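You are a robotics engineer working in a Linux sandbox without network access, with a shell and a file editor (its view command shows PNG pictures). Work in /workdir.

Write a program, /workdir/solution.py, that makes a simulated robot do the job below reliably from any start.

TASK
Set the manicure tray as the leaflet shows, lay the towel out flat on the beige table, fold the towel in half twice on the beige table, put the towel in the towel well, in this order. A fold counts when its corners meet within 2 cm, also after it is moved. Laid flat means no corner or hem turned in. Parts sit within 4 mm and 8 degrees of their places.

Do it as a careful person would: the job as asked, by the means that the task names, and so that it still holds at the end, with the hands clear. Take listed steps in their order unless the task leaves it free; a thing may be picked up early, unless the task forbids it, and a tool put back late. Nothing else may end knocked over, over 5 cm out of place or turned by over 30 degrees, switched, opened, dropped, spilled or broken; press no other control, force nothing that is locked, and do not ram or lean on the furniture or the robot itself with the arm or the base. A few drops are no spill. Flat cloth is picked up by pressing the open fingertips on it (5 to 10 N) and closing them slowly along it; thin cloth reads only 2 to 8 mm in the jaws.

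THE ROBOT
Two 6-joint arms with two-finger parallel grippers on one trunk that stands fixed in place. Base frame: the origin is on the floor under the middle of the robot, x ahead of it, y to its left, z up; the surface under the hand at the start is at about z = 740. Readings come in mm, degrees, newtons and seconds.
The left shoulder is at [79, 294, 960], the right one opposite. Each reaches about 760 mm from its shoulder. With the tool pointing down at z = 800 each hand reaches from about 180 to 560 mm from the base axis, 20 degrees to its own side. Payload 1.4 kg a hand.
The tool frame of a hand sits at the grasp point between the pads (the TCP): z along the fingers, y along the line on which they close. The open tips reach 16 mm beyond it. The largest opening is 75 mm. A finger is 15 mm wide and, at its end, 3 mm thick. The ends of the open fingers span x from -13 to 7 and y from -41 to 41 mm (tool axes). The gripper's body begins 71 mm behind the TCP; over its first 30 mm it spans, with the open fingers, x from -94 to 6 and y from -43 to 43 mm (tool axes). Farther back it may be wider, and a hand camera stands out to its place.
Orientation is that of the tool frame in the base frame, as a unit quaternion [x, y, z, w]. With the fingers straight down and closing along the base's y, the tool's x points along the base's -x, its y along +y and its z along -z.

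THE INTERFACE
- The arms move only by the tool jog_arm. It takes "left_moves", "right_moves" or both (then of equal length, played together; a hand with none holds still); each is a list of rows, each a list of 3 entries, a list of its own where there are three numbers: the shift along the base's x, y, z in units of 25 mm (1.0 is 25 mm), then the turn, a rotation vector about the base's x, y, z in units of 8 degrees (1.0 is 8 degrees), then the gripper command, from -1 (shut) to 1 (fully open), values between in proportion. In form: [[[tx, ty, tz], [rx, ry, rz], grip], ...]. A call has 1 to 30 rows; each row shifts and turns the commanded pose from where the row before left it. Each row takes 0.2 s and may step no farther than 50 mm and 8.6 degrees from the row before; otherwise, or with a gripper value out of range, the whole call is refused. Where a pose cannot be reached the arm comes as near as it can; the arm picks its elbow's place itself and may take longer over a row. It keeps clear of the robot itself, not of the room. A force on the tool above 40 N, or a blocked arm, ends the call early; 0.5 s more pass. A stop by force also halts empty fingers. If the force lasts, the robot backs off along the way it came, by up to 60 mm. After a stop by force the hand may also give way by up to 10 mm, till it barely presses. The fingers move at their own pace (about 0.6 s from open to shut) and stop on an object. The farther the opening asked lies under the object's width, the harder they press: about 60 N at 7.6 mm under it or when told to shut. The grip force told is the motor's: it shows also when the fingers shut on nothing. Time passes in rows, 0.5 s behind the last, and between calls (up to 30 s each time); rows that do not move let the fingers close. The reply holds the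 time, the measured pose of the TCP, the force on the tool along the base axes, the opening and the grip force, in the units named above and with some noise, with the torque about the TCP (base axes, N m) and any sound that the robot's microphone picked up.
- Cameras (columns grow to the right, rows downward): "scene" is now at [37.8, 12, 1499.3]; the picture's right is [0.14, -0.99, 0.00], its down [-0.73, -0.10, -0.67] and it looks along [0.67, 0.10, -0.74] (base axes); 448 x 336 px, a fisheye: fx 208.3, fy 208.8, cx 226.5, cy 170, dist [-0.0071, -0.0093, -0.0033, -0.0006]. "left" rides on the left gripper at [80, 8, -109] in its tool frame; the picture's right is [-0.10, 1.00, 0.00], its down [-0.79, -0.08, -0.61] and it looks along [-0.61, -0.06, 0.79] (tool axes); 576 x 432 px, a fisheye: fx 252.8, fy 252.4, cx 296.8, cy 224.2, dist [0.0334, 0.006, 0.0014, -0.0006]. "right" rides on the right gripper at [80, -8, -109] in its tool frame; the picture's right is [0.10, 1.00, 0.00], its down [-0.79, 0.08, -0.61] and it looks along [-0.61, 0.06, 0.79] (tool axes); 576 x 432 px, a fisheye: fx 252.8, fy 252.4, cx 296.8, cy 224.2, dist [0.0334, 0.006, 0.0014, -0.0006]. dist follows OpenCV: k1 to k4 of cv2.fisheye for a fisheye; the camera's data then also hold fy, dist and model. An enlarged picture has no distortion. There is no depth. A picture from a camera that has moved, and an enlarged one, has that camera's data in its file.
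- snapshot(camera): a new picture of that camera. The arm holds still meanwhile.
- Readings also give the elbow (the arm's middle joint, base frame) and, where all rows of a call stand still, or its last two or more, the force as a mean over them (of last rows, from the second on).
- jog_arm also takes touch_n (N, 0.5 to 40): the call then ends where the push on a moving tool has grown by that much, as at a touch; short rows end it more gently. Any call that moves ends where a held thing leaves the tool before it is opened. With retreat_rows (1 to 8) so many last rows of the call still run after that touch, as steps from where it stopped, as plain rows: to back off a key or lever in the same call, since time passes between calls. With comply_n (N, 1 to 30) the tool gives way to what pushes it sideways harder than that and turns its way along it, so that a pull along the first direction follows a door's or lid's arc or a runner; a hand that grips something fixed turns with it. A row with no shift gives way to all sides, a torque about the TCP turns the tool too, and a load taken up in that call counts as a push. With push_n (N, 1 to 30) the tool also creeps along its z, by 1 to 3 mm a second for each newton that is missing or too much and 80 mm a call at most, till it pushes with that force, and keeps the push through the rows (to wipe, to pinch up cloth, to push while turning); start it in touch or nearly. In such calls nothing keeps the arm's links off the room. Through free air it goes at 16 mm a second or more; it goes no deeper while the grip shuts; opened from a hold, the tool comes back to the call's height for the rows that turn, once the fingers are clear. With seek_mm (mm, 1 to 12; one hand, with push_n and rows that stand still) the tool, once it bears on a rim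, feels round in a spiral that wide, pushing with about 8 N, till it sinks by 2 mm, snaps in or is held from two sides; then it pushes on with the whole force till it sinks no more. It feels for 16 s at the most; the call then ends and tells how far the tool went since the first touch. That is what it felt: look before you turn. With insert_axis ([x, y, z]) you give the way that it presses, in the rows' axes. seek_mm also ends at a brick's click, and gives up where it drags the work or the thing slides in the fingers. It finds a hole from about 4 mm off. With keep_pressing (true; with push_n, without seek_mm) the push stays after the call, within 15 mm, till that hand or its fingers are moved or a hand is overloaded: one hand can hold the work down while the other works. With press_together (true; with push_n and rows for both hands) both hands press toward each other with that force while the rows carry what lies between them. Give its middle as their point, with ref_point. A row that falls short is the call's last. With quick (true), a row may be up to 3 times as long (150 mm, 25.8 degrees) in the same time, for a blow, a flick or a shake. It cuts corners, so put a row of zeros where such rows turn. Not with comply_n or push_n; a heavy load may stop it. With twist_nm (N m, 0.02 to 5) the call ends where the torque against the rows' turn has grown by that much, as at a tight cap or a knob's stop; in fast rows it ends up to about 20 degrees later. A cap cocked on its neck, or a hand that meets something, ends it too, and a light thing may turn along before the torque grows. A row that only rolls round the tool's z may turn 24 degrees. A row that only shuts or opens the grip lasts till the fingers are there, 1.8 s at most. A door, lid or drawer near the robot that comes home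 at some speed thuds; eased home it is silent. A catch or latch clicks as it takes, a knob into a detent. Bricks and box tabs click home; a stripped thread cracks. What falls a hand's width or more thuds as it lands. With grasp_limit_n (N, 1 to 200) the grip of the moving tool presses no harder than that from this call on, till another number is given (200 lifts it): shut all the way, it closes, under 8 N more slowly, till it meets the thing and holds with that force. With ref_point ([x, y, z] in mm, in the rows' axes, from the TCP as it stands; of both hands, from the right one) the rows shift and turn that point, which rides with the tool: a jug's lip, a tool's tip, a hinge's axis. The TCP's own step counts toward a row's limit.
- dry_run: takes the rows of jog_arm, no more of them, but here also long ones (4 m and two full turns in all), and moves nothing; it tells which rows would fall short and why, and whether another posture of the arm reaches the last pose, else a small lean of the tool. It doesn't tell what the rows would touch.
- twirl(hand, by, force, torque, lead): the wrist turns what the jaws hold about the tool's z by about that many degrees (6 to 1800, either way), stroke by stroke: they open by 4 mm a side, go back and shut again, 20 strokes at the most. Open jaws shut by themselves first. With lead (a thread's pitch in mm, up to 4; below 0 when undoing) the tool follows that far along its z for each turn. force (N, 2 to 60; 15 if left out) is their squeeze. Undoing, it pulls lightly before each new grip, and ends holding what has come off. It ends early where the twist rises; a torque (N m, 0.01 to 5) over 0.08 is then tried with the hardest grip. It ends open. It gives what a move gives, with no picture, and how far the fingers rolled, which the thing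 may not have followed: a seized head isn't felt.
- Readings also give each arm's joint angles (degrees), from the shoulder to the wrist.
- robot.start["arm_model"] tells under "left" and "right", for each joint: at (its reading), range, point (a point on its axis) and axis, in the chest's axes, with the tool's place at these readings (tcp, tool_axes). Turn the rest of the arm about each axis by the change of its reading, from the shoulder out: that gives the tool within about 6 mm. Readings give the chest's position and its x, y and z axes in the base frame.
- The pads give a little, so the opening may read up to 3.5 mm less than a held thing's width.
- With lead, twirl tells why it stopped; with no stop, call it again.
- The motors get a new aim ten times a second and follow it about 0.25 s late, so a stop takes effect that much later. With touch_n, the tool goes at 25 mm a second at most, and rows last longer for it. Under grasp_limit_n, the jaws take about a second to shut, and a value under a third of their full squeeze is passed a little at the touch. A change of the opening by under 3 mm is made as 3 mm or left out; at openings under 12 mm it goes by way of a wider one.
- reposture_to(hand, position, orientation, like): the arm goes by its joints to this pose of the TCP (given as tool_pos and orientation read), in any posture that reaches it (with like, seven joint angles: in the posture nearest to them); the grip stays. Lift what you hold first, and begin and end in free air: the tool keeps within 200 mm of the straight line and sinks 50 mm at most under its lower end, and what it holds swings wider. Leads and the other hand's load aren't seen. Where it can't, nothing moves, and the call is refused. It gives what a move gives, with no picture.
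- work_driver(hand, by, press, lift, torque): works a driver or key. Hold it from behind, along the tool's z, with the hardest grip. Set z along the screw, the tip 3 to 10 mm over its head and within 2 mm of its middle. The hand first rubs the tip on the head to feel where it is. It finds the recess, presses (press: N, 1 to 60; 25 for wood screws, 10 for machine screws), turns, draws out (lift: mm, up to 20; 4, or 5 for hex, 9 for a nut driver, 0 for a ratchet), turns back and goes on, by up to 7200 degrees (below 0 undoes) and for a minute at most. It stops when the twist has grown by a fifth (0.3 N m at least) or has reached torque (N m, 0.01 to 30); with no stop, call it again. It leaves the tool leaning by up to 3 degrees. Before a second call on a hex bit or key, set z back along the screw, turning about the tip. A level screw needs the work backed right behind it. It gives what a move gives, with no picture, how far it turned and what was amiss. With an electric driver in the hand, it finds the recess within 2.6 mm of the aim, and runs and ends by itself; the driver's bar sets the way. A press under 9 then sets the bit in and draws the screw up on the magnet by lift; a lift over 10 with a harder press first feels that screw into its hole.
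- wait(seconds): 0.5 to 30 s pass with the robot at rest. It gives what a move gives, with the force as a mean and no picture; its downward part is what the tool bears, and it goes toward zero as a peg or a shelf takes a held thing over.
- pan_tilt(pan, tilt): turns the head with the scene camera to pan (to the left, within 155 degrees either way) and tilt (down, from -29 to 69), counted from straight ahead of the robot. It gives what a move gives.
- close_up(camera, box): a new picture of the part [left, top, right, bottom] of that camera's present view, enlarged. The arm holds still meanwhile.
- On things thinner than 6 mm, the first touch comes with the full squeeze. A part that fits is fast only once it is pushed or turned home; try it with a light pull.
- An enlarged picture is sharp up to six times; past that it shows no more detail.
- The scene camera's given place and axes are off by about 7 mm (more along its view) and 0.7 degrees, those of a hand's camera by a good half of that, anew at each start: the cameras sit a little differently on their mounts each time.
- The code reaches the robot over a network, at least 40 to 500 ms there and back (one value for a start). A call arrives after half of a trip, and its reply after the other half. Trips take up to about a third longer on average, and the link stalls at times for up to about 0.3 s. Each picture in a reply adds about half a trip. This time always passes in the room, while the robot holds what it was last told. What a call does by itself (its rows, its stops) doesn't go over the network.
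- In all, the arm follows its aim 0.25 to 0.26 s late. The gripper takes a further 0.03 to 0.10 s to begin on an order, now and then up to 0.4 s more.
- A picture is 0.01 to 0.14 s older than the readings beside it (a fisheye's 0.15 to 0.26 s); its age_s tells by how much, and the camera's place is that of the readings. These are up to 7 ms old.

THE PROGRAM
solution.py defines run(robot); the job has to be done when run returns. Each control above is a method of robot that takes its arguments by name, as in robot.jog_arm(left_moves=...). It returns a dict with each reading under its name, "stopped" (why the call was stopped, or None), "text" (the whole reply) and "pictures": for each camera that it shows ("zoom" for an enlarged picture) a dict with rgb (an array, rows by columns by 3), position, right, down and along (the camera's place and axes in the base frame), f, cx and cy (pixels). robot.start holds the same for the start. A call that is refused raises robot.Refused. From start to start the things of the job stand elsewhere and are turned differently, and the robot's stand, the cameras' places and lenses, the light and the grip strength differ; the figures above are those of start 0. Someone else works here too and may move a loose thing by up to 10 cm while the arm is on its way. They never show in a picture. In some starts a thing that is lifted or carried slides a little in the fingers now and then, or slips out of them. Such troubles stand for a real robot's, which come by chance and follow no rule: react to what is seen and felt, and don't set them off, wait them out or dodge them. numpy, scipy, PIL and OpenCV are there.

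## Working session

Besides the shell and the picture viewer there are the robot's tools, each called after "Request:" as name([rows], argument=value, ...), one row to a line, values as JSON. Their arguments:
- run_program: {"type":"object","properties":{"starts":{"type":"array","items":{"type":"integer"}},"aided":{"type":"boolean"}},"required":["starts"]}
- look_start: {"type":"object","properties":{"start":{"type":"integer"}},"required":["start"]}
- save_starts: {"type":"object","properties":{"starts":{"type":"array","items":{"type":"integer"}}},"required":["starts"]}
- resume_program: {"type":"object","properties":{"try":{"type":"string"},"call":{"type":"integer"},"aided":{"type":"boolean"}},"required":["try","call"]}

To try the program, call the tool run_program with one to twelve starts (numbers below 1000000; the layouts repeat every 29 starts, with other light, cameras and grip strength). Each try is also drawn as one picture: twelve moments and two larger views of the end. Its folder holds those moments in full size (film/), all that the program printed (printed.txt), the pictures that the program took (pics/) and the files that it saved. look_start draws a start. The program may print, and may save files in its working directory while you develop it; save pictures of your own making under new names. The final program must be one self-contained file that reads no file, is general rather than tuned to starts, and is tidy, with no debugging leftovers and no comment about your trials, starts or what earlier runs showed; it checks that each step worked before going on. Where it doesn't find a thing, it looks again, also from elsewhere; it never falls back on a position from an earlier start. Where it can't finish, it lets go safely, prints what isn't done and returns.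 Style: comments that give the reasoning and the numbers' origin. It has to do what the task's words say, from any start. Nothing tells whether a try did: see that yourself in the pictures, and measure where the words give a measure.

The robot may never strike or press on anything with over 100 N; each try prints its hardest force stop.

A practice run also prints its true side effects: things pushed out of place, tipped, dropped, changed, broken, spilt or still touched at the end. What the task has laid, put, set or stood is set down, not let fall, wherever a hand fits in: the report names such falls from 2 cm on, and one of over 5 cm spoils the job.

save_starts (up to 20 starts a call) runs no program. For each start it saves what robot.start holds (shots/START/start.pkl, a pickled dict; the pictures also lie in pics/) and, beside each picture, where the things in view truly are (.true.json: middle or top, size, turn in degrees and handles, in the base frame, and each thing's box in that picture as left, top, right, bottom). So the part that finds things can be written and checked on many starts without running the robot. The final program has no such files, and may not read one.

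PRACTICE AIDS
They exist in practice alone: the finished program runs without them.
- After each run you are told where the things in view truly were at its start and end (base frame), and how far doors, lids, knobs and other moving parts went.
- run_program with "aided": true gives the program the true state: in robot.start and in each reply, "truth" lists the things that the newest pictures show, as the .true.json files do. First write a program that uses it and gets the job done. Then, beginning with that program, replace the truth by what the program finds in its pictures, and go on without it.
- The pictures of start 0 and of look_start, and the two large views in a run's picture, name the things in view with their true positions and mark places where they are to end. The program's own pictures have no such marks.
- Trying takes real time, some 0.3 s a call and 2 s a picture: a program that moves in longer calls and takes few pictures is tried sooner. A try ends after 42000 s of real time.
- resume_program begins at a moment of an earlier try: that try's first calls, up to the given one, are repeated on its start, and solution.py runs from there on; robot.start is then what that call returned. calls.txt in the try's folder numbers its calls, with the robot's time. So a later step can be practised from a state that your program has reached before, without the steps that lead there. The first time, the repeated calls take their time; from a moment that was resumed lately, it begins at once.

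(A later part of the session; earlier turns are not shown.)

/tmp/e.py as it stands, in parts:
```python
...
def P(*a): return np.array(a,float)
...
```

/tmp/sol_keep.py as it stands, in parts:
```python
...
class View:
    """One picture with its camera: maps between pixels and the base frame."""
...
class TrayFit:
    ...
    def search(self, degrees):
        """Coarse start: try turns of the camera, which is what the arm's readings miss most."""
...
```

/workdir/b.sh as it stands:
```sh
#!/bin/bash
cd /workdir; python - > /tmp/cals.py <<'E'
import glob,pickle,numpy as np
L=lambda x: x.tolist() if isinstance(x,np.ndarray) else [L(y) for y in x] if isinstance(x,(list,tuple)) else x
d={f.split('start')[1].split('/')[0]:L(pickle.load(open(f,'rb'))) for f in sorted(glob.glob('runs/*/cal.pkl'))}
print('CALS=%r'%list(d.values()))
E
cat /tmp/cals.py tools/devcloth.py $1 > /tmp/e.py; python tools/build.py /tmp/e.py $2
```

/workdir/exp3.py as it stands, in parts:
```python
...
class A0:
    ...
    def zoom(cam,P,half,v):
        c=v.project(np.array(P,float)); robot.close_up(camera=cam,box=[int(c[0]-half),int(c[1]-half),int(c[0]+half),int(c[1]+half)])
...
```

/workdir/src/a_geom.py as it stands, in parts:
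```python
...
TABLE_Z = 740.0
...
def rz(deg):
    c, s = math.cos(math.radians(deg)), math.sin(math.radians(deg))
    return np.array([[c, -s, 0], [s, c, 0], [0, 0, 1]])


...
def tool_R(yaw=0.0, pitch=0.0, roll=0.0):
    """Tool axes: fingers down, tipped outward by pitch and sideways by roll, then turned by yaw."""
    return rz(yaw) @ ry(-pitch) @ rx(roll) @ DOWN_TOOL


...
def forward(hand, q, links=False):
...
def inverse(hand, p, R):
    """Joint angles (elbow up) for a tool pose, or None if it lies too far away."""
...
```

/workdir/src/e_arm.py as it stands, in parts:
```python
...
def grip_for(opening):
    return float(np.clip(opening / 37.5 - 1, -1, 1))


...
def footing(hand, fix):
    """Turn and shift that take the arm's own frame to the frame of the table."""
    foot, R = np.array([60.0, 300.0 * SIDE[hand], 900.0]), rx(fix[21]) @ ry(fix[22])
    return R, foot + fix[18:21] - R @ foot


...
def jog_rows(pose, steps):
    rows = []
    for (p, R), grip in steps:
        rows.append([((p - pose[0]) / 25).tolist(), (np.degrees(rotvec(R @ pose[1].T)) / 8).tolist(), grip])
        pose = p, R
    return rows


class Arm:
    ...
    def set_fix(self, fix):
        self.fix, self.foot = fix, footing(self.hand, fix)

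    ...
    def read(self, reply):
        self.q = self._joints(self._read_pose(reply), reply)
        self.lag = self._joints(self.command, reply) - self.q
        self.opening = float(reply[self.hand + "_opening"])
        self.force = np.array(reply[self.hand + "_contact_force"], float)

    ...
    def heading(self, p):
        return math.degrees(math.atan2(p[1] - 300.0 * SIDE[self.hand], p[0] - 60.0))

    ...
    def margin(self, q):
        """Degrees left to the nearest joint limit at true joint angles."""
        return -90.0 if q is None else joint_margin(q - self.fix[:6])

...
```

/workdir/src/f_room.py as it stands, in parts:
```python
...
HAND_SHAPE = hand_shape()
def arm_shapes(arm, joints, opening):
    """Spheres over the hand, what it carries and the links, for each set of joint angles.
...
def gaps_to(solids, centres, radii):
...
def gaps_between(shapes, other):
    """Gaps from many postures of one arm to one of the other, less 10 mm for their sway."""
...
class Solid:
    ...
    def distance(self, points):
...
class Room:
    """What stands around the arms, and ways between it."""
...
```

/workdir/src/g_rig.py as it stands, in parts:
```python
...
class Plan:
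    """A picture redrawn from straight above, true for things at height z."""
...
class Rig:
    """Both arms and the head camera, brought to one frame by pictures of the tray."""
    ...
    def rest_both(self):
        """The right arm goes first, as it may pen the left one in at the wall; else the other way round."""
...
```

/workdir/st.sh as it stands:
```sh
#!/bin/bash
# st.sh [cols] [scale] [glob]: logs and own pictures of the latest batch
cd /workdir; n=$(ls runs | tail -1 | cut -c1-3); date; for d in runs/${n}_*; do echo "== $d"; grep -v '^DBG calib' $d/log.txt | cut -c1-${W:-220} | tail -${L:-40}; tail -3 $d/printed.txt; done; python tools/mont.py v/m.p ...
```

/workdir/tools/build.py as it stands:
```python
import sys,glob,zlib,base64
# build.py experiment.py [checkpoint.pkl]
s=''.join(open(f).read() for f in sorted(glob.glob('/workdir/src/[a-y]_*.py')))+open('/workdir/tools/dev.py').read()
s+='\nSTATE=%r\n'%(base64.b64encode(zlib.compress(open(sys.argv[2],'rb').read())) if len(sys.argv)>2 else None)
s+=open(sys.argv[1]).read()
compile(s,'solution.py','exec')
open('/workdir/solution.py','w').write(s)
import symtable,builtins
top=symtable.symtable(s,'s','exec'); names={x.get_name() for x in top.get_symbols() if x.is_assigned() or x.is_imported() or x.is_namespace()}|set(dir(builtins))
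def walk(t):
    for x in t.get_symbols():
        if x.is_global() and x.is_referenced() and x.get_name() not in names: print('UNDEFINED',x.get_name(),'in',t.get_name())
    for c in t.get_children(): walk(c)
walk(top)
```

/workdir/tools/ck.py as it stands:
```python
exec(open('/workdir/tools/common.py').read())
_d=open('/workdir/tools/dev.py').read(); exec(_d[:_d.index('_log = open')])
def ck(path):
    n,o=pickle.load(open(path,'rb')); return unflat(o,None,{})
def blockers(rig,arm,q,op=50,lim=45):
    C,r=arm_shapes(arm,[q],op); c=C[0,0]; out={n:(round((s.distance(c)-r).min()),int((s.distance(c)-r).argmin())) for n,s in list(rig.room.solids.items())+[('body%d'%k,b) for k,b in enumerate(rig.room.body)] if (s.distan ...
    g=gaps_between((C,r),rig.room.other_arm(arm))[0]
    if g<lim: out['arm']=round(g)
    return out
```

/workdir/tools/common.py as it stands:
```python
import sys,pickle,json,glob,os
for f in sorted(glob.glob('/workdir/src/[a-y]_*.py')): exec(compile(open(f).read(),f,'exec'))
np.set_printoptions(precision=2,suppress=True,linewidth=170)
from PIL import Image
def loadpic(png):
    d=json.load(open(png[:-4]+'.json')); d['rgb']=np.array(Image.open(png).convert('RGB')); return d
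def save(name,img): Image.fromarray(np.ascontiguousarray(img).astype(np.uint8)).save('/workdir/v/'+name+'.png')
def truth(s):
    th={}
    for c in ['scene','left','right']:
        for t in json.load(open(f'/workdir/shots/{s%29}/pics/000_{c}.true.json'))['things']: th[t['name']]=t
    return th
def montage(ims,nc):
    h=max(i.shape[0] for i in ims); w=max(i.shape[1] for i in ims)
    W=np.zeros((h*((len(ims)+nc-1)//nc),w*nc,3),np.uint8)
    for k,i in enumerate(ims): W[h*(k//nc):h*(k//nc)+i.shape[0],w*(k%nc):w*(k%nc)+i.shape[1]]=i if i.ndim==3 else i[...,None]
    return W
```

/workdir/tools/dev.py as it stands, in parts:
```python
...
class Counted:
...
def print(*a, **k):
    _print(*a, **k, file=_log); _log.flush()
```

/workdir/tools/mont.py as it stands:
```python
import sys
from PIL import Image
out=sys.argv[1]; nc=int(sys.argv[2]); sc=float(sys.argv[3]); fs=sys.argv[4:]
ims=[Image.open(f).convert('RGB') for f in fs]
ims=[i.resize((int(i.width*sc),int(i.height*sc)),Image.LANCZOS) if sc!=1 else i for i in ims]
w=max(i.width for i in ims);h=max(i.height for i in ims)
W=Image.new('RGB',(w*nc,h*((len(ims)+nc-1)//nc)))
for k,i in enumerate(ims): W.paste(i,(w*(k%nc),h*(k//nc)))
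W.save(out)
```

```bash
cd /workdir && L=30 W=250 ./st.sh 8 0.6
```

```text
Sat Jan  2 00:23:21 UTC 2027
== runs/026_start0
var a home [248.  164.3]
None call 7 t 8 [[505, 284, 744], [421, 230, 743], [256, 173, 750], [459, 294, 762]] open 0.28 top 810.0 sides [100 174 236  50] area 247
 pinch left [475.1 265. ] L 2 op 60.0 cost 0 yaw 31 tilt 0 -> 8.6
 pinch right [302.2 172.5] L 1 op 54.0 cost 5 yaw 68 tilt 20 -> 6.4
span 204.890824622194
[[236, 413, 965], [259, 362, 851], [248, 176, 1068], [247, 393, 1064]]
turn a call 27 t 84 [[419, 396, 765], [322, 341, 743], [499, 165, 756], [529, 401, 774]] open 0.48 top 783.0 sides [112 250 238 110] area 425
== runs/026_start11
var c home [242.  249.9]
None call 85 t 135 [[503, 319, 744], [416, 265, 743], [258, 216, 747], [458, 348, 747]] open 0.29 top 809.0 sides [102 165 239  54] area 247
 pinch left [448.6 308.6] L 2 op 60.0 cost 0 yaw 36 tilt 0 -> 8.4
 pinch right [304.6 217.6] L 1 op 54.0 cost 11 yaw 71 tilt 30 -> 6.8
span 176.49706472375394
[[307, 518, 801], [249, 294, 767], [238, 274, 1060], [236, 487, 1095]]
  STOP the arm stopped: stopped in row 16 (left hand): the force on the tool passed its limit at 40 N (the readings are from after the stop); the commanded p [('left', [34.0, -10.0, 26.0, -43.0, -2.0, 39.0], {'sill': (40, 131), 'arm': 43}), ('right',
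TROUBLE the arm stopped: stopped in row 16 (left hand): the force on the tool passed its limit at 40 N (the readings are from after the stop); the commanded pose is now the measured one
== runs/026_start16
var d home [240.  185.9]
None call 86 t 132 [[488, 348, 745], [394, 319, 743], [214, 315, 751], [440, 373, 752]] open 0.28 top 806.0 sides [ 97 180 233  54] area 238
 pinch left [449.3 355. ] L 2 op 60.0 cost 0 yaw 15 tilt 0 -> 2.3
 pinch right [262.3 309.2] L 1 op 54.0 cost 37 yaw 80 tilt 44 -> 3.0
span 199.04469317993642
[[271, 446, 777], [228, 213, 766], [237, 209, 1069], [227, 397, 1079]]
turn d call 107 t 206 [[252, 416, 743], [255, 187, 747], [500, 185, 751], [537, 397, 755]] open 0.77 top 771.0 sides [229 245 214 285] area 656
 pinch left [264.7 399.8] L 0 op 48.0 cost 0 yaw -38 tilt 0 -> 7.2
 pinch right [297.5 205.8] L 1 op 54.0 cost 5 yaw -265 tilt 20 -> 7.2
toward call 126 t 285 [[247, 414, 743], [239, 182, 743], [571, 193, 750], [542, 448, 747]] open 0.94 top 762.0 sides [232 332 257 296] area 815
flat False [338.2 262.5]
== runs/026_start19
var c home [240.  147.8]
None call 85 t 155 [[557, 359, 744], [466, 313, 743], [297, 266, 758], [510, 377, 754]] open 0.29 top 808.0 sides [101 175 239  51] area 256
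 pinch left [498.1 338.3] L 2 op 60.0 cost 0 yaw 29 tilt 0 -> 0.0
 pinch left [502.5 330.4] L 2 op 69.0 cost 0 yaw 29 tilt 0 -> 4.0
 pinch right [342.2 259. ] L 1 op 54.0 cost 18 yaw 55 tilt 38 -> 4.0
span 180.7587406654474
[[319, 402, 796], [232, 190, 784], [235, 176, 1070], [253, 381, 1091]]
turn c call 113 t 255 [[276, 393, 743], [260, 163, 743], [584, 173, 750], [553, 409, 746]] open 0.85 top 766.0 sides [230 324 238 277] area 732
 pinch left [296.6 374.1] L 1 op 54.0 cost 0 yaw -89 tilt 0 -> 6.8
 pinch right [300.9 178.5] L 1 op 54.0 cost 5 yaw -269 tilt 20 -> 4.0
toward call 131 t 334 [[266, 384, 743], [258, 141, 743], [589, 176, 749], [543, 431, 746]] open 0.93 top 763.0 sides [243 332 259 280] area 790
flat False [338.9 261.6]
== runs/026_start2
var b home [240. 150.]
None call 7 t 9 [[465, 215, 745], [364, 184, 743], [189, 192, 755], [416, 223, 757]] open 0.28 top 811.0 sides [105 175 229  50] area 238
 pinch left [439.3 209. ] L 0 op 48.0 cost 0 yaw 69 tilt 0 -> 7.8
the right hand cannot get at the cloth
  STOP the arm stopped: row 6 (row 6: the arm would meet the robot's body; short by 11.0 mm and 2.0 degrees) [('left', [-7.0, 43.0, 10.0, -50.0, -0.0, 76.0], {'arm': 36}), ('right', [64.0, 64.0, -31.0, -36.0, 10.0, -104.0], {'tray': (28, 128), 'set l
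TROUBLE the arm stopped: row 6 (row 6: the arm would meet the robot's body; short by 11.0 mm and 2.0 degrees)
== runs/026_start21
var a home [240.  264.7]
None call 7 t 9 [[559, 359, 745], [464, 320, 743], [293, 300, 750], [511, 380, 749]] open 0.28 top 807.0 sides [102 172 232  52] area 242
 pinch left [526.6 351.7] L 2 op 60.0 cost 0 yaw 21 tilt 0 -> 2.7
 pinch right [341.8 301.7] L 1 op 54.0 cost 26 yaw 71 tilt 44 -> 4.2
span 199.46958643330362
[[320, 511, 822], [240, 308, 768], [239, 269, 1058], [228, 486, 1049]]
TROUBLE no clear way to carry the cloth
== runs/026_start25
var b home [300.  183.5]
None call 7 t 9 [[619, 299, 744], [532, 251, 743], [360, 204, 747], [575, 312, 763]] open 0.29 top 808.0 sides [ 99 177 240  50] area 266
 pinch left [595.9 296.8] L 0 op 48.0 cost 4 yaw -109 tilt 10 -> 12.4
  STOP the arm stopped: row 11 (row 11: the arm would meet the other arm; short by 18.0 mm and 1.0 degrees) [('left', [-7.0, 73.0, -48.0, -25.0, 10.0, -102.0], {'arm': 23}), ('right', [53.0, 45.0, -11.0, -78.0, 8.0, 15.0], {'set lotion': (24, 54), 'a
the arm stopped: row 11 (row 11: the arm would meet the other arm; short by 18.0 mm and 1.0 degrees)
  STOP the arm stopped: row 1 (row 1: the arm would meet the other arm; short by 8.0 mm and 2.0 degrees) [('left', [-7.0, 73.0, -48.0, -25.0, 10.0, -102.0], {'arm': 26}), ('right', [53.0, 45.0, -10.0, -79.0, 7.0, 14.0], {'set lotion': (20, 54), 'arm'
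TROUBLE the arm stopped: row 1 (row 1: the arm would meet the other arm; short by 8.0 mm and 2.0 degrees)
== runs/026_start26
var d home [240.  183.3]
None call 85 t 150 [[510, 255, 744], [424, 202, 743], [256, 152, 753], [465, 266, 765]] open 0.28 top 808.0 sides [101 175 238  50] area 255
 pinch left [472.1 247.2] L 2 op 60.0 cost 0 yaw 29 tilt 0 -> 0.0
 pinch left [476.5 239.3] L 2 op 69.0 cost 0 yaw 29 tilt 0 -> 2.7
 pinch right [301.2 147.5] L 1 op 54.0 cost 5 yaw 63 tilt 20 -> 4.1
span 200.497479443353
[[287, 402, 757], [224, 210, 775], [238, 195, 1060], [235, 410, 1089]]
  STOP the arm stopped: stopped in row 16 (left hand): the force on the tool passed its limit at 45 N (the readings are from after the stop); the commanded p [('left', [36.0, -2.0, 16.0, -22.0, -11.0, 48.0], {}), ('right', [67.0, 39.0, -12.0, -73.0, 
TROUBLE the arm stopped: stopped in row 16 (left hand): the force on the tool passed its limit at 45 N (the readings are from after the stop); the commanded pose is now the measured one
```

View /workdir/v/m.png

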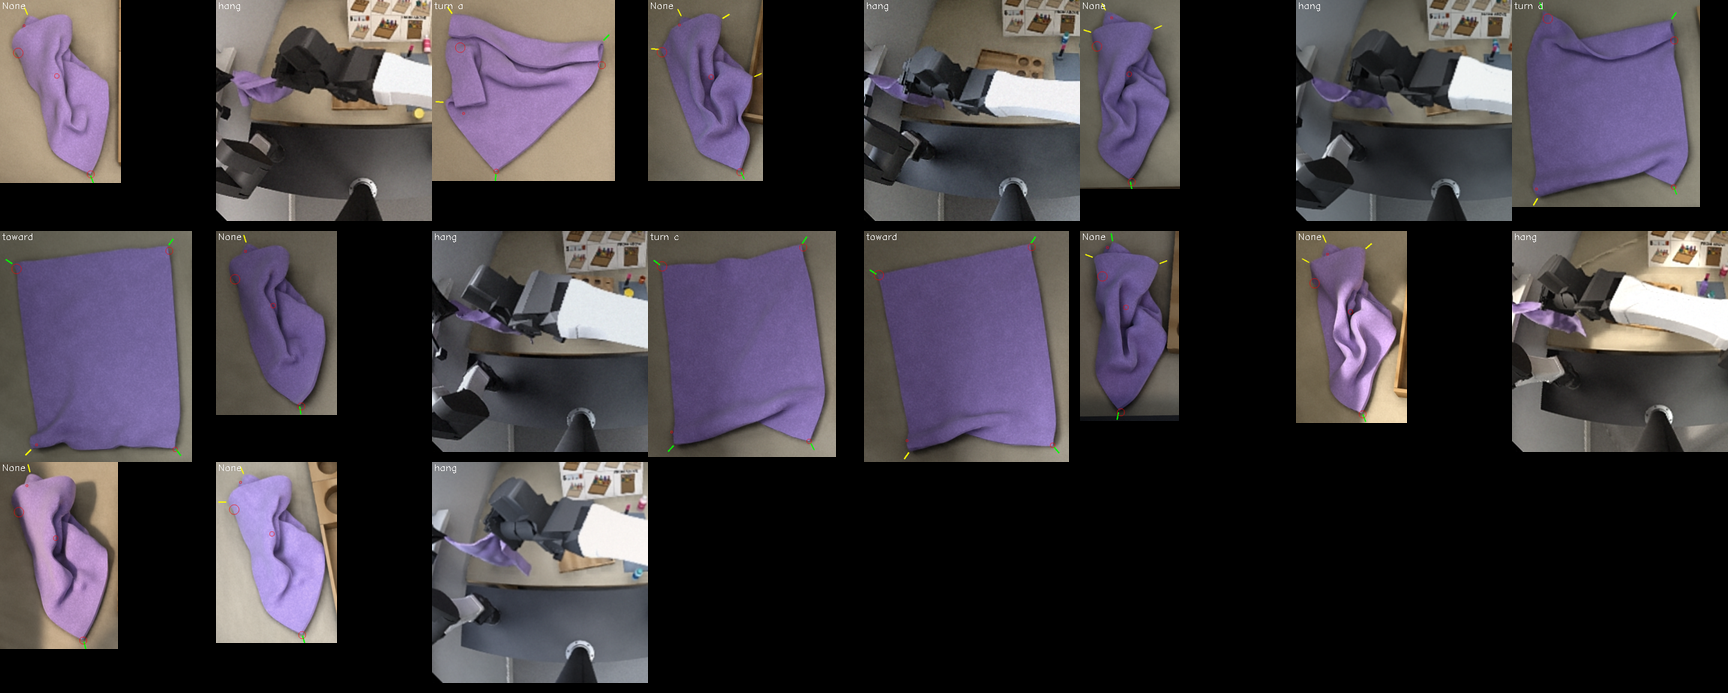

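```bash
cd /workdir && cat > /tmp/h.py <<'E'
exec(open('/workdir/tools/common.py').read())
ims=[]
for f in ('19/t03','19/t04','16/t04'):
    rgb,low,pts,c=pickle.load(open(f'/workdir/runs/026_start{f}.pkl','rb'))
    g=np.clip(rgb.astype(float)*(215/np.percentile(rgb[...,2],97)),0,255).astype(np.uint8)
    for k,p in enumerate(c): cv2.circle(g,tuple(((p[:2]-low)/.7).astype(int).tolist()),3+3*k,(255,0,0),1)
    ims.append(np.ascontiguousarray(g.transpose(1,0,2)[::-1,::-1]))
for s in (26,11):
    fs=sorted(glob.glob(f'/workdir/runs/026_start{s}/film/*')); print([os.path.basename(f) for f in fs][-4:]); im=np.array(Image.open(fs[-1]).convert('RGB')); print(im.shape); ims.append(cv2.resize(im,None,fx=560/im.shape[1],fy=560/im.shape[1],interpolation=cv2.INTER_AREA))
save('m',montage(ims,3))
E
python /tmp/h.py
```

```text
['08_151s.png', '09_165s.png', '10_199s.png', '11_225s.png']
(400, 640, 3)
['08_138s.png', '09_159s.png', '10_179s.png', '11_199s.png']
(400, 640, 3)
```

View /workdir/v/m.png

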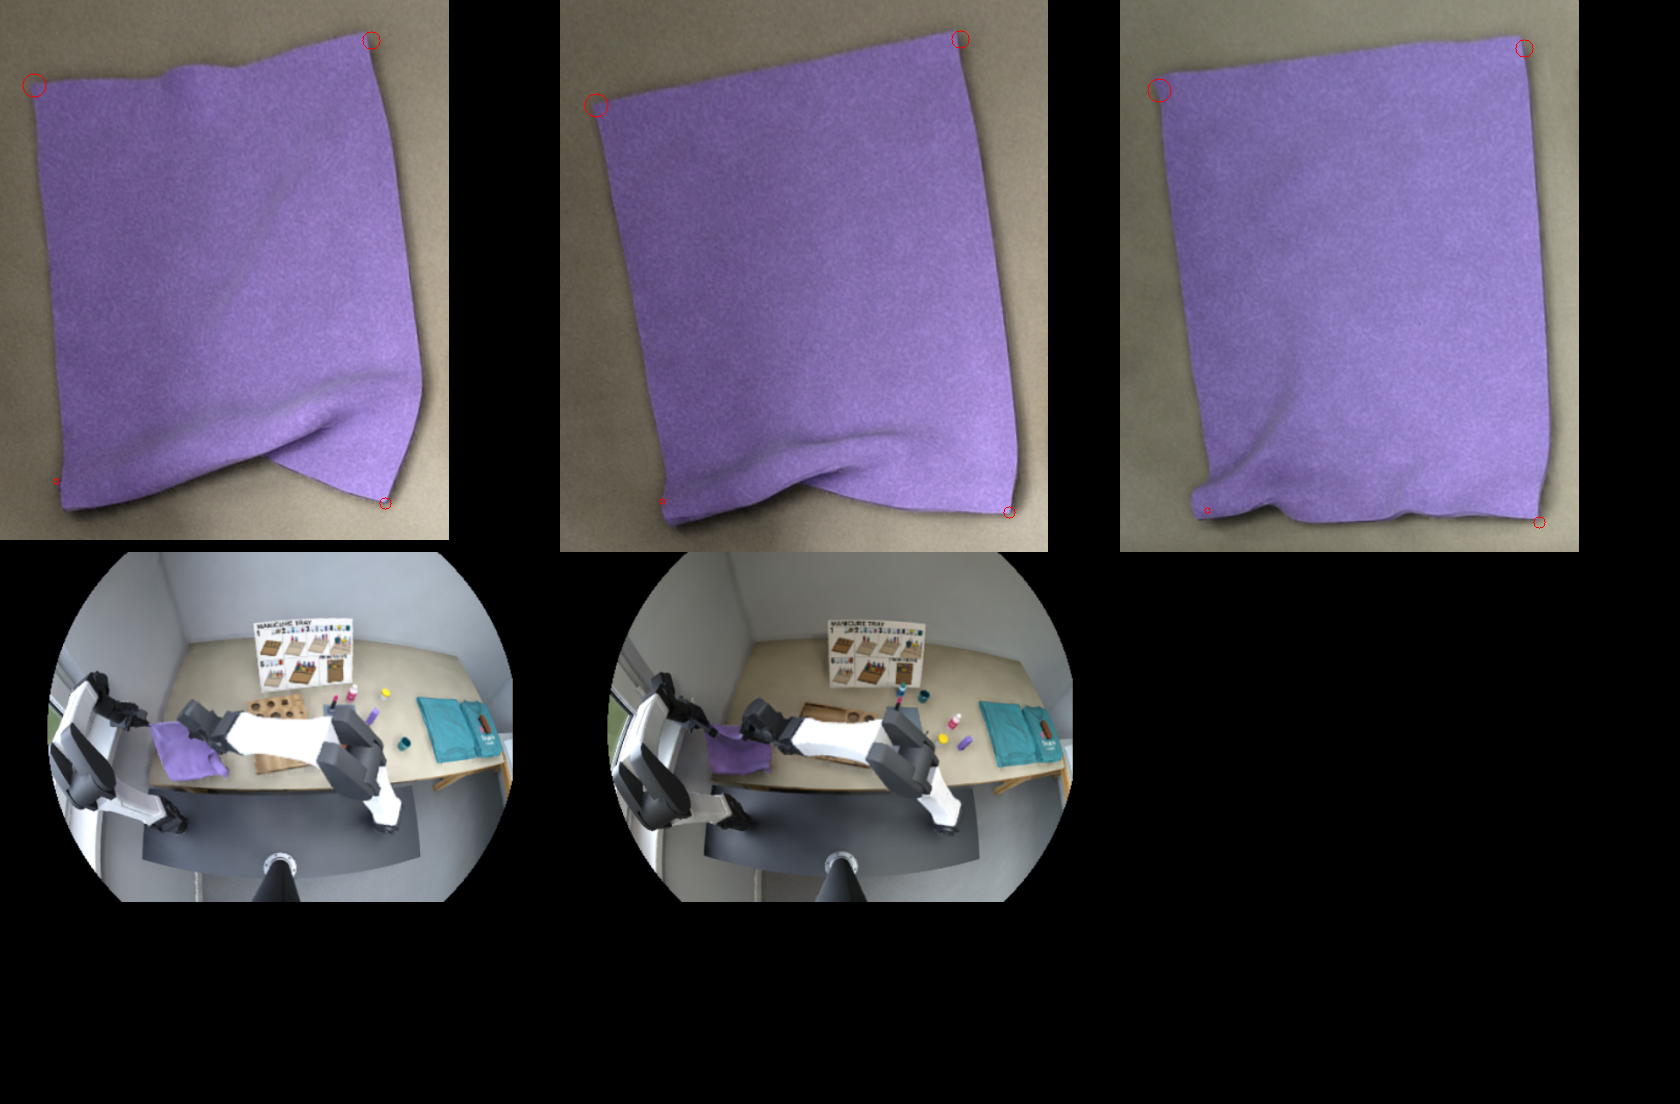

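```bash
cd /workdir && cat > exp18.py <<'E'
def run(robot):
    robot=Counted(robot); rig=Rig(robot); rig.rest_both(); a,b=rig.arms['left'],rig.arms['right']; room=rig.room
    for arm in (a,b): arm.set_fix(np.zeros(29))
    rng=np.random.default_rng(int(abs(robot.start['left_tool_pos'][0])*10)); out=[]
    def rnd(arm,lo,hi):
        while True:
            p=rng.uniform(lo,hi); R=tool_R(arm.heading(p),rng.uniform(-20,75),rng.uniform(-30,30))@rz(rng.uniform(-110,110)); q=arm.inverse(p,R)
            if arm.margin(q)>4: return q
    def gap(ql,qr,op):
        cl,r=arm_shapes(a,[ql],op[0]); cr,r=arm_shapes(b,[qr],op[1]); return gaps_between((cl,r),(cr[:,0],r))[0]
    def bgap(arm,q,op):
        c,r=arm_shapes(arm,[q],op); return gaps_to(room.body,c[1],r)[0]
    def rows(arm,qs,op): return jog_rows(arm.command,[(forward(arm.hand,q),grip_for(op)) for q in qs])
    lin=lambda p,q,n:[p+(q-p)*(k+1)/n for k in range(n)]
    t0=time.time()
    while len(out)<700 and time.time()-t0<420:
        op=rng.choice([5.,50.,75.],2); kind=len(out)%7
        if kind<5:
            ql=rnd(a,[230,-150,755],[680,480,1100]); qr=rnd(b,[230,-200,755],[600,330,1100]); back=qr-[14,0,0,0,0,0]
            if not -25<gap(ql,qr,op)<0 or gap(ql,back,op)<65 or min(bgap(a,ql,75),bgap(b,qr,75),bgap(b,back,75))<45: continue
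            far=qr-[45,0,0,0,0,0]; qa=lin(a.q,ql,7)+[ql]*23; qb=lin(b.q,far,7)+lin(far,back,3)+lin(back,qr,20)
            kw=dict(left_moves=rows(a,qa,op[0]),right_moves=rows(b,qb,op[1]))
        else:
            arm=b if kind==5 else a; q=rnd(arm,[150,-450 if arm is b else 0,752],[330,330 if arm is b else 520,900]); p,R=arm.forward(q)
            qs=[arm.inverse(p+[d,0,0],R) for d in np.linspace(100,0,21)]
            if not -30<bgap(arm,q,op[0])<-5 or min(arm.margin(x) for x in qs)<2 or bgap(arm,qs[0],op[0])<55: continue
            qs=lin(arm.q,qs[0],10)+qs[1:]; op[1]=op[0]; qa,qb=(qs,[b.q]*30) if arm is a else ([a.q]*30,qs); kw={arm.hand+'_moves':rows(arm,qs,op[0])}
        try: r=robot.dry_run(**kw); r={k:v for k,v in r.items() if k!='pictures'}
        except robot.Refused as e: r=dict(text='REFUSED '+str(e))
        out.append((kind,op,np.array(qa),np.array(qb),r))
        if len(out)%50==0: pickle.dump(out,open('probe.pkl','wb'))
    pickle.dump(out,open('probe.pkl','wb')); print(len(out))
E
./b.sh exp18.py; (timeout 40 python tools/mock.py 0 2>&1 | tail -3); ls -la /tmp/mock/probe.pkl
```

```text
700

-rw-r--r-- 1 agent agent 2294006 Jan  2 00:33 /tmp/mock/probe.pkl
```

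Request:
run_program(starts=[0,2], aided=true)

```text
start 0: the program ran to its end; ended at 98 s after 702 calls; force stops 0; side effects: none; picture: runs/027_start0/film.png
truly, at the start (base frame, mm): manicure tray middle [425.0, 16.0, 752.0], turned -89.0 degrees; hand lotion bottle middle [605.0, -326.0, 768.0], turned -117.0 degrees; cleanser bottle middle [430.0, -504.0, 782.0], turned 74.0 degrees; shine block middle [542.0, -382.0, 782.0], turned 152.0 degrees; salon file middle [522.0, -215.0, 805.0], turned -90.0 degrees; soaking cup middle [308.0, -430.0, 761.0], turned -95.0 degrees; cuticle cream jar middle [244.0, -225.0, 766.0], turned -176.0 degrees; dappen pot middle [470.0, -406.0, 758.0], turned 161.0 degrees; cuticle pusher middle [375.0, -295.0, 806.0], turned -90.0 degrees; towel middle [410.0, 228.0, 764.0], its own corners [[500.0, 294.0, 744.0], [417.0, 238.0, 743.0], [254.0, 177.0, 750.0], [454.0, 303.0, 762.0]], 28% lying open; beige table top [627.0, -390.0, 740.0], turned -90.0 degrees; towel well top [363.0, 15.0, 746.0], turned -89.0 degrees; manicure board middle [410.0, -255.0, 754.0], turned -90.0 degrees
truly, at the end (base frame, mm): manicure tray middle [425.0, 16.0, 752.0], turned -89.0 degrees; hand lotion bottle middle [605.0, -326.0, 768.0], turned -117.0 degrees; cleanser bottle middle [430.0, -504.0, 782.0], turned 74.0 degrees; shine block middle [542.0, -382.0, 782.0], turned 152.0 degrees; salon file middle [522.0, -215.0, 805.0], turned -90.0 degrees; soaking cup middle [308.0, -430.0, 761.0], turned -95.0 degrees; cuticle cream jar middle [244.0, -225.0, 766.0], turned -176.0 degrees; dappen pot middle [470.0, -406.0, 758.0], turned 161.0 degrees; cuticle pusher middle [375.0, -295.0, 806.0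], turned -90.0 degrees; towel middle [410.0, 228.0, 764.0], its own corners [[500.0, 294.0, 744.0], [417.0, 238.0, 743.0], [254.0, 177.0, 750.0], [454.0, 303.0, 762.0]], 28% lying open; beige table top [627.0, -390.0, 740.0], turned -90.0 degrees; towel well top [363.0, 15.0, 746.0], turned -89.0 degrees

start 2: the program ran to its end; ended at 267 s after 702 calls; force stops 0; side effects: none; picture: runs/027_start2/film.png
truly, at the start (base frame, mm): manicure tray middle [395.0, -58.0, 752.0], turned -5.0 degrees; hand lotion bottle middle [490.0, -350.0, 797.0], turned 58.0 degrees; cleanser bottle middle [382.0, -529.0, 782.0], turned 90.0 degrees; shine block middle [285.0, -410.0, 790.0], turned -176.0 degrees; salon file middle [466.0, -303.0, 805.0], turned -89.0 degrees; soaking cup middle [197.0, -516.0, 761.0], turned 81.0 degrees; cuticle cream jar middle [536.0, -460.0, 762.0], turned -140.0 degrees; dappen pot middle [444.0, -489.0, 758.0], turned -60.0 degrees; cuticle pusher middle [319.0, -385.0, 806.0], turned -89.0 degrees; towel middle [360.0, 171.0, 764.0], its own corners [[473.0, 206.0, 745.0], [372.0, 177.0, 743.0], [197.0, 188.0, 755.0], [425.0, 215.0, 757.0]], 28% lying open; beige table top [577.0, -490.0, 740.0], turned -90.0 degrees; towel well top [390.0, -120.0, 746.0], turned -5.0 degrees; manicure board middle [354.0, -344.0, 754.0], turned -89.0 degrees
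truly, at the end (base frame, mm): manicure tray middle [395.0, -58.0, 752.0], turned -5.0 degrees; hand lotion bottle middle [490.0, -350.0, 797.0], turned 58.0 degrees; cleanser bottle middle [382.0, -529.0, 782.0], turned 90.0 degrees; shine block middle [285.0, -410.0, 790.0], turned -176.0 degrees; salon file middle [466.0, -303.0, 805.0], turned -89.0 degrees; soaking cup middle [197.0, -516.0, 761.0], turned 81.0 degrees; cuticle cream jar middle [536.0, -460.0, 762.0], turned -140.0 degrees; dappen pot middle [444.0, -489.0, 758.0], turned -60.0 degrees; cuticle pusher middle [319.0, -385.0, 806.0], turned -89.0 degrees; towel middle [360.0, 171.0, 764.0], its own corners [[473.0, 206.0, 745.0], [372.0, 177.0, 743.0], [197.0, 188.0, 755.0], [425.0, 215.0, 757.0]], 28% lying open; towel well top [390.0, -120.0, 746.0], turned -5.0 degrees
```

```bash
cd /workdir; python - <<'E'
import pickle
o=pickle.load(open('runs/027_start0/probe.pkl','rb')); print(len(o))
for k in (0,1,5,6): print(o[k][0],{a:str(b)[:500] for a,b in o[k][4].items() if a!='truth'})
E
```

```text
700
0 {'stopped': 'None', 'text': 'every row is in reach', 'every row is in reach': ''}
1 {'stopped': 'None', 'text': 'every row is in reach', 'every row is in reach': ''}
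5 {'stopped': 'None', 'text': "right hand would fall short: row 24, 25, 26, 27, 28, 29, 30 (row 24: the arm would meet the robot's body; short by 5.0 mm and 0.0 degrees; no clear posture reaches the last pose from here; it does with the tool turned by [-8.0, 8.0, 10.0] degrees about the base axes)", 'right hand would fall short': "row 24, 25, 26, 27, 28, 29, 30 (row 24: the arm would meet the robot's body; short by 5.0 mm and 0.0 degrees; no clear posture reaches the last pose from here; it does with the tool turned by [-8.0, 8.0, 10.0] degrees about the base axes)"}
6 {'stopped': 'None', 'text': "left hand would fall short: row 23, 24, 25, 26, 27, 28, 29, 30 (row 23: the arm would meet the robot's body; short by 4.0 mm and 0.0 degrees; no clear posture reaches the last pose from here)", 'left hand would fall short': "row 23, 24, 25, 26, 27, 28, 29, 30 (row 23: the arm would meet the robot's body; short by 4.0 mm and 0.0 degrees; no clear posture reaches the last pose from here)"}
```

```bash
cd /workdir && cat > /tmp/p.py <<'E'
exec(open('/workdir/tools/common.py').read())
import collections
o=sum((pickle.load(open(f'runs/027_start{s}/probe.pkl','rb')) for s in (0,2)),[])
print(collections.Counter((x[0]<5,re.sub(r'[-\d., \[\]]+',' ',x[4]['text'])[:95]) for x in o).most_common(12))
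E
python /tmp/p.py
```

```text
[((True, 'every row is in reach'), 640), ((True, 'right hand would fall short: row (row : the arm would meet the other arm; short by mm and degre'), 360), ((False, "left hand would fall short: row (row : the arm would meet the robot's body; short by mm and deg"), 177), ((False, "right hand would fall short: row (row : the arm would meet the robot's body; short by mm and de"), 175), ((False, 'every row is in reach'), 48)]
```

```bash
cd /workdir && cat >> /tmp/p.py <<'E'
class A:
    def __init__(s,h): s.hand=h; s.fix=np.zeros(29); s.load=np.zeros((0,4)); s.foot=footing(h,s.fix)
a,b=A('left'),A('right'); n=len(HAND_SHAPE); nf=n-25
names=['tip' if z>-15 else 'finger' for z in HAND_SHAPE[:nf,2]]+['rail']*16+['motor']*4+['stalk']*3+['cam']*2+['wrist']*2+['joint']*2+['upper']+['fore']*5
names=np.array(names); room=Room({})
def first(x):
    m=re.search(r'\(row (\d+)',x[4]['text']); return int(m.group(1))-1 if m else None
stat=collections.defaultdict(list); free=collections.defaultdict(list)
for x in o:
    k=first(x); kk=29 if k is None else k
    if x[0]<5:
        cl,r=arm_shapes(a,[x[2][kk]],x[1][0]); cr,r=arm_shapes(b,[x[3][kk]],x[1][1]); D=spatial.distance.cdist(cl[1,0],cr[1,0])-r[:,None]-r; i,j=np.unravel_index(D.argmin(),D.shape)
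        (free if k is None else stat)[tuple(sorted((str(names[i]),str(names[j]))))].append(D.min())
    else:
        arm,q=(b,x[3]) if x[0]==5 else (a,x[2]); c,r=arm_shapes(arm,[q[kk]],x[1][0]); D=np.array([s.distance(c[1,0])-r for s in room.body]); i,j=np.unravel_index(D.argmin(),D.shape)
        (free if k is None else stat)[('body%d'%i,str(names[j]))].append(D.min())
for key in sorted(set(stat)|set(free)):
    f=lambda v: '%3d %s'%(len(v),np.percentile(v,[0,20,50,80,100]).round().astype(int)) if v else '-'
    if len(stat[key])+len(free[key])>5: print(key,'HIT',f(stat[key]),'FREE',f(free[key]))
E
python /tmp/p.py | tail -n +2
```

```text
('body0', 'cam') HIT 112 [-23 -13  -8  -6  17] FREE  23 [-24 -14 -12  -7  -5]
('body0', 'finger') HIT 112 [-20  -7   0   4  23] FREE   3 [-8 -8 -7 -6 -5]
('body0', 'motor') HIT  10 [-12 -10  -6  -2   6] FREE -
('body0', 'rail') HIT  22 [-6  3 11 15 20] FREE -
('body0', 'tip') HIT  55 [-20  -4  -2   6  24] FREE   3 [-13 -11  -8  -7  -6]
('body2', 'cam') HIT  20 [-18  -7  -4   0  10] FREE   9 [-25 -20 -14  -7  -7]
('body3', 'cam') HIT  11 [-21 -11  -8  -6  -3] FREE   2 [-9 -8 -7 -6 -5]
('cam', 'cam') HIT - FREE  10 [-14 -12  -5   2   8]
('cam', 'finger') HIT   2 [-9 -8 -8 -7 -7] FREE  65 [-15 -11  -4   3  10]
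('cam', 'joint') HIT   3 [-10  -9  -7  -6  -5] FREE  11 [-5 -2  3  7  8]
('cam', 'motor') HIT   1 [-13 -13 -13 -13 -13] FREE   7 [-2 -2  0  4  5]
('cam', 'rail') HIT - FREE  29 [-15 -10  -3   6  10]
('cam', 'tip') HIT - FREE  43 [-14  -9   0   6   9]
('cam', 'wrist') HIT   6 [-5 -4 -4 -3  0] FREE  31 [-11  -3   5   8  10]
('finger', 'finger') HIT - FREE  24 [1 2 3 4 7]
('finger', 'fore') HIT  16 [-10  -4   9  26  38] FREE  18 [-10  -4  -2   1   6]
('finger', 'joint') HIT  42 [-16  -5   0  10  38] FREE  25 [-23 -11   2   7  10]
('finger', 'motor') HIT  10 [-13 -10  -2   5  17] FREE  23 [-19 -12  -8   1   5]
('finger', 'rail') HIT   4 [-11 -11 -10  -7  -3] FREE  96 [-13  -9  -4   2  10]
('finger', 'tip') HIT   1 [4 4 4 4 4] FREE  36 [1 2 3 5 8]
('finger', 'wrist') HIT  71 [-14  -8  -1   6  16] FREE  23 [-10  -7  -1   5   8]
('fore', 'tip') HIT  16 [ 2  6 19 27 61] FREE   9 [-7 -2  1  5  7]
('fore', 'wrist') HIT   1 [-6 -6 -6 -6 -6] FREE  11 [-3  1  7  9 10]
('joint', 'rail') HIT   8 [-3  0 11 20 27] FREE   3 [-12  -4   8   9   9]
('joint', 'tip') HIT  27 [-14   1   8  17  32] FREE  11 [-12  -6   0   5   9]
('joint', 'wrist') HIT  20 [-11  -3   2  10  12] FREE  14 [-12  -5   3   8  10]
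('motor', 'rail') HIT   5 [-17  -5   1  13  15] FREE   4 [-13  -8  -2   2   4]
('motor', 'tip') HIT  10 [-6  2  7 18 28] FREE  11 [-7 -6  0  4  7]
('motor', 'wrist') HIT   8 [-10  -7  -2   3   7] FREE   2 [6 7 8 9 9]
('rail', 'rail') HIT - FREE  21 [-13 -12  -8  -1   8]
('rail', 'tip') HIT  11 [-10  -8  -1   2  18] FREE  51 [-12  -9  -4   3   9]
('rail', 'wrist') HIT  28 [-3  4 13 18 26] FREE   3 [5 6 7 8 8]
('tip', 'tip') HIT - FREE  11 [1 2 3 4 9]
('tip', 'wrist') HIT  46 [-8 -2  4 11 28] FREE  26 [-5  2  5  9  9]
('wrist', 'wrist') HIT  15 [-12  -5  -1   4  10] FREE   8 [-8  4  8  9 10]
```

```bash
cd /workdir && cat >> /tmp/p.py <<'E'
print('----')
def pts(hand,q):
    p,R,(S,E,J,W)=forward(hand,q,True); return np.array([S,E,J,W,p]),R
X=[];Y=[]
for x in o:
    if x[0]>=5: continue
    k=first(x)
    if k is None: ql,qr,y=x[2][29],x[3][29],0
    elif k>10: ql,qr,y=x[2][k],(x[3][k]+x[3][k-1])/2,1
    else: continue
    X.append((pts('left',ql),pts('right',qr))); Y.append(y)
Y=np.array(Y); PL,RL,PR,RR=[np.array([x[i][j] for x in X]) for i in (0,1) for j in (0,1)]
t=np.linspace(0,1,14)[None,:,None]
def caps(P,R,v):
    h0=P[:,4]+R@[v[0],0,v[1]]; h1=P[:,4]+R@[v[2],0,v[3]]; fe=P[:,2]+(P[:,3]-P[:,2])*v[7]
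    return [(P[:,1,None]+(fe-P[:,1])[:,None]*t,v[4]),(P[:,2,None]+(P[:,3]-P[:,2])[:,None]*t,v[5]),(h0[:,None]+(h1-h0)[:,None]*t,v[6])]
def G(v):
    return np.array([np.linalg.norm(p[:,:,None]-q[:,None],axis=3).min((1,2))-r-s for p,r in caps(PL,RL,v) for q,s in caps(PR,RR,v)])
def res(v):
    g=G(v).min(0); return np.where(Y==1,g,np.minimum(g,0))
for v0 in ([-44,-166,0,0,50,50,30,0],[-44,-166,0,-70,50,50,40,0],[0,-166,0,0,50,50,20,1],[-44,-166,-44,-30,50,50,30,.5]):
    r=optimize.least_squares(res,np.array(v0,float),loss='soft_l1',f_scale=3,x_scale=[10]*7+[.1]); print(r.x,round(r.cost),np.percentile(r.fun[Y==1],[0,5,25,50,75,95,100]),np.percentile(r.fun[Y==0],[0,1,5]),np.bincount(G(r.x)[:,Y==1].argmin(0),minlength=9))
E
python /tmp/p.py | sed -n '/----/,$p'
```

```text
----
[-50.21 -95.68  -4.26 -50.53  69.18  66.92  45.42   0.12] 20854 [-27.71 -16.91  -4.57   7.16  25.64  55.3   93.25] [-48.37 -28.09 -14.75] [ 5 23 47 12 34 56 62 94 27]
[ -49.67 -109.52   -4.77  -59.38   73.46   56.51   50.25    0.46] 20466 [-33.58 -16.58  -5.12   7.14  25.68  51.29  92.58] [-46.28 -27.32 -15.23] [ 46   7  97   6   0   6 141  14  43]
[   5.41 -179.09  -11.44  -50.02   63.54   69.78   44.65    1.2 ] 21891 [-33.94 -21.78  -4.87   8.46  25.31  55.54  83.68] [-48.53 -31.88 -17.67] [ 10  26  42  24  55  62  31 101   9]
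[-49.75 -97.13  -3.29 -53.    72.7   61.52  46.13   0.5 ] 20546 [-33.28 -17.2   -4.82   7.2   25.25  53.    96.36] [-46.99 -24.64 -13.72] [ 32  15  79  17   5  25 122  33  32]
```

```bash
cd /workdir && python - <<'E'
s=open('/tmp/p.py').read(); s=s[:s.index("print('----')")].replace("for key in sorted(set(stat)|set(free)):","for key in []:")
s+='''
print('----'); rows=[]
for x in o:
    if x[0]>=5: continue
    k=first(x)
    if k is not None and k<=10: rows.append(None); continue
    kk=29 if k is None else k
    cl,r=arm_shapes(a,[x[2][kk]],x[1][0]); cr,r=arm_shapes(b,[x[3][kk]],x[1][1]); D=spatial.distance.cdist(cl[1,0],cr[1,0])-r[:,None]-r
    rows.append((k is not None,D[:n,n:].min(0),D[n:,:n].min(1),D[n:,n:].min(),D[:n,:n].min(),x[2][kk],x[3][kk],x[1]))
print(sum(r is None for r in rows)); rows=[r for r in rows if r]; H=np.array([r[0] for r in rows]); LH=np.array([r[1] for r in rows]); RH=np.array([r[2] for r in rows]); LL=np.array([r[3] for r in rows])
M=np.minimum(LH,RH)
for d in (0,5,10,15,20,25,30,40):
    p=(M.min(1)<d)|(LL<d); print(d,'caught',p[H].mean().round(3),'false',p[~H].mean().round(2))
for i in np.argsort(-np.minimum(M.min(1),LL)*H)[:14]: print(LH[i].round(),RH[i].round(),round(LL[i]),round(rows[i][4]),rows[i][7])
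'''
open('/tmp/p2.py','w').write(s)
E
python /tmp/p2.py | sed -n '/----/,$p'
```

```text
----
0
0 caught 0.358 false 0.12
5 caught 0.533 false 0.21
10 caught 0.706 false 0.39
15 caught 0.794 false 0.41
20 caught 0.867 false 0.45
25 caught 0.931 false 0.48
30 caught 0.969 false 0.53
40 caught 0.986 false 0.62
[336. 354. 366. 399. 468. 459. 435. 414. 395. 379.] [198. 195. 136. 132. 149.  82.  69.  61.  73. 101.] 158 193 [50.  5.]
[288. 301. 335. 358. 491. 503. 467. 433. 399. 366.] [ 93.  71. 111.  77. 124.  52.  49.  66.  97. 101.] 170 132 [75. 50.]
[ 44.  57.  73.  89. 183. 155. 131. 117. 101.  79.] [134. 137. 193. 206. 362. 428. 382. 337. 290. 242.] 109 6 [5. 5.]
[262. 284. 275. 315. 483. 468. 429. 391. 353. 314.] [106.  80. 134. 100. 157.  65.  44.  43.  63.  95.] 148 145 [ 5. 75.]
[246. 254. 168. 189.  96.  48.  41.  60.  94. 132.] [300. 309. 341. 359. 411. 435. 410. 389. 370. 354.] 149 216 [75.  5.]
[327. 334. 384. 398. 599. 592. 551. 510. 469. 426.] [159. 160.  91.  96. 104.  51.  38.  39.  40.  59.] 96 170 [50. 75.]
[ 58.  75.  38.  59. 236. 151. 112.  80.  57.  40.] [154. 155. 217. 222. 348. 412. 372. 332. 293. 254.] 102 46 [ 5. 75.]
[243. 262. 273. 306. 340. 375. 347. 324. 303. 286.] [102.  79. 109.  77. 140.  67.  45.  32.  43.  74.] 98 138 [50.  5.]
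[209. 221. 251. 276. 445. 388. 355. 325. 297. 272.] [ 61.  68.  32.  41. 124. 144. 116.  84.  61.  48.] 127 72 [75.  5.]
[ 56.  56.  31.  37. 167.  99.  70.  54.  54.  34.] [161. 158. 230. 230. 417. 449. 406. 363. 319. 274.] 82 59 [ 5. 50.]
[ 39.  49.  31.  42. 210. 147. 110.  79.  58.  55.] [132. 130. 199. 200. 396. 432. 387. 342. 296. 248.] 86 28 [5. 5.]
[ 86.  93.  33.  53. 214. 140. 107.  81.  52.  30.] [194. 194. 263. 268. 343. 376. 348. 324. 302. 285.] 114 87 [5. 5.]
[138. 147. 184. 199. 411. 394. 353. 312. 271. 231.] [ 29.  34.  80.  87. 271. 297. 254. 212. 169. 126.] 115 -6 [50.  5.]
[211. 220. 260. 276. 335. 356. 335. 311. 290. 272.] [ 51.  28. 107.  76. 290. 309. 267. 225. 184. 144.] 147 58 [50.  5.]
```

```bash
cd /workdir && cat > /tmp/h.py <<'E'
exec(open('/workdir/tools/ck.py').read())
for s,q in ((26,[36,-2,16,-22,-11,48]),(11,[34,-10,26,-43,-2,39])):
    rig=ck(glob.glob(f'runs/026_start{s}/ck_85.pkl')[0]); a=rig.arms['left']; q=np.array(q,float); print(rig.front,rig.side); p,R,L=forward('left',q,True); print(p,R[:,2],R[:,0],L)
    for d in (0,20,40,60): print(d,blockers(rig,a,a.inverse(a.forward(q)[0]+[d*.7,0,-d*.7],a.forward(q)[1]),10,90))
E
python /tmp/h.py; grep -n "" runs/026_start26/calls.txt | tail -4; ls runs/026_start26/pics | tail -5
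```

```text
196.0 674.0
[312.7 404.7 989.9] [ 0.2 -0.1 -1. ] [-0.1 -1.   0. ] [array([ 76.2, 311.8, 960. ]), array([  68.7,  306.3, 1223.8]), array([ 272.8,  454.6, 1222.8]), array([ 281.1,  460.7, 1149.5])]
0 {}
20 {}
40 {}
60 {}
214.0 604.0
[331.  442.4 981.5] [ 0.4  0.2 -0.9] [-0.2 -0.9 -0.3] [array([ 76.6, 311.2, 960. ]), array([  38.6,  285.5, 1220. ]), array([ 247.5,  426.5, 1210.1]), array([ 275.4,  445.3, 1144.2])]
0 {'wall': (87, 131), 'sill': (38, 131)}
20 {'wall': (87, 131), 'sill': (37, 131)}
40 {'wall': (87, 131), 'sill': (37, 131)}
60 {'wall': (87, 131), 'sill': (37, 131)}
103:103 216.1 s snapshot
104:104 222.8 s jog_arm
105:105 223.9 s reposture_to
106:106 225.1 s reposture_to
107_scene.png
108_zoom.json
108_zoom.png
131_scene.json
131_scene.png
```

```bash
cd /workdir && cat > /tmp/h.py <<'E'
exec(open('/workdir/tools/ck.py').read())
ims=[]
for r,s in ((26,26),(26,11),(26,19),(26,16),(26,0),(26,2),(26,21),(26,25),(25,7),(25,27)):
    d=f'runs/0{r}_start{s}'; rig=ck(sorted(glob.glob(d+'/ck_[78]*.pkl'),key=os.path.getmtime)[0])
    z=sorted(glob.glob(d+'/pics/*zoom.png')); vs=[View(loadpic(f)) for f in z]; v=[v for v in vs if v.R[1,2]>.25 and v.f[0]<520][0]
    v.p, v.R = v.p + v.R @ rig.head_fix[0], v.R @ rig.head_fix[1]
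    tb=truth(s)['beige table']; k=[k for k in tb if k in('top','centre')][0]; print(s,rig.front,rig.side,tb[k][0]-412,tb[k][1]+915,v.f)
    pickle.dump((v.__dict__,rig.wide.__dict__),open(f'/tmp/tab{s}.pkl','wb'))
    p=Plan(v,(100,100),(760,700),TABLE_Z,2.0); g=np.clip(p.rgb*(170/np.percentile(p.rgb,90)),0,255); ims.append(g.transpose(1,0,2)[::-1,::-1])
save('m',montage(ims,5))
E
python /tmp/h.py
```

```text
Traceback (most recent call last):
  File "/tmp/h.py", line 5, in <module>
    z=sorted(glob.glob(d+'/pics/*zoom.png')); vs=[View(loadpic(f)) for f in z]; v=[v for v in vs if v.R[1,2]>.25 and v.f[0]<520][0]
                                                                                  ~~~~~~~~~~~~~~~~~~~~~~~~~~~~~~~~~~~~~~~~~~~~~~^^^
IndexError: list index out of range
```

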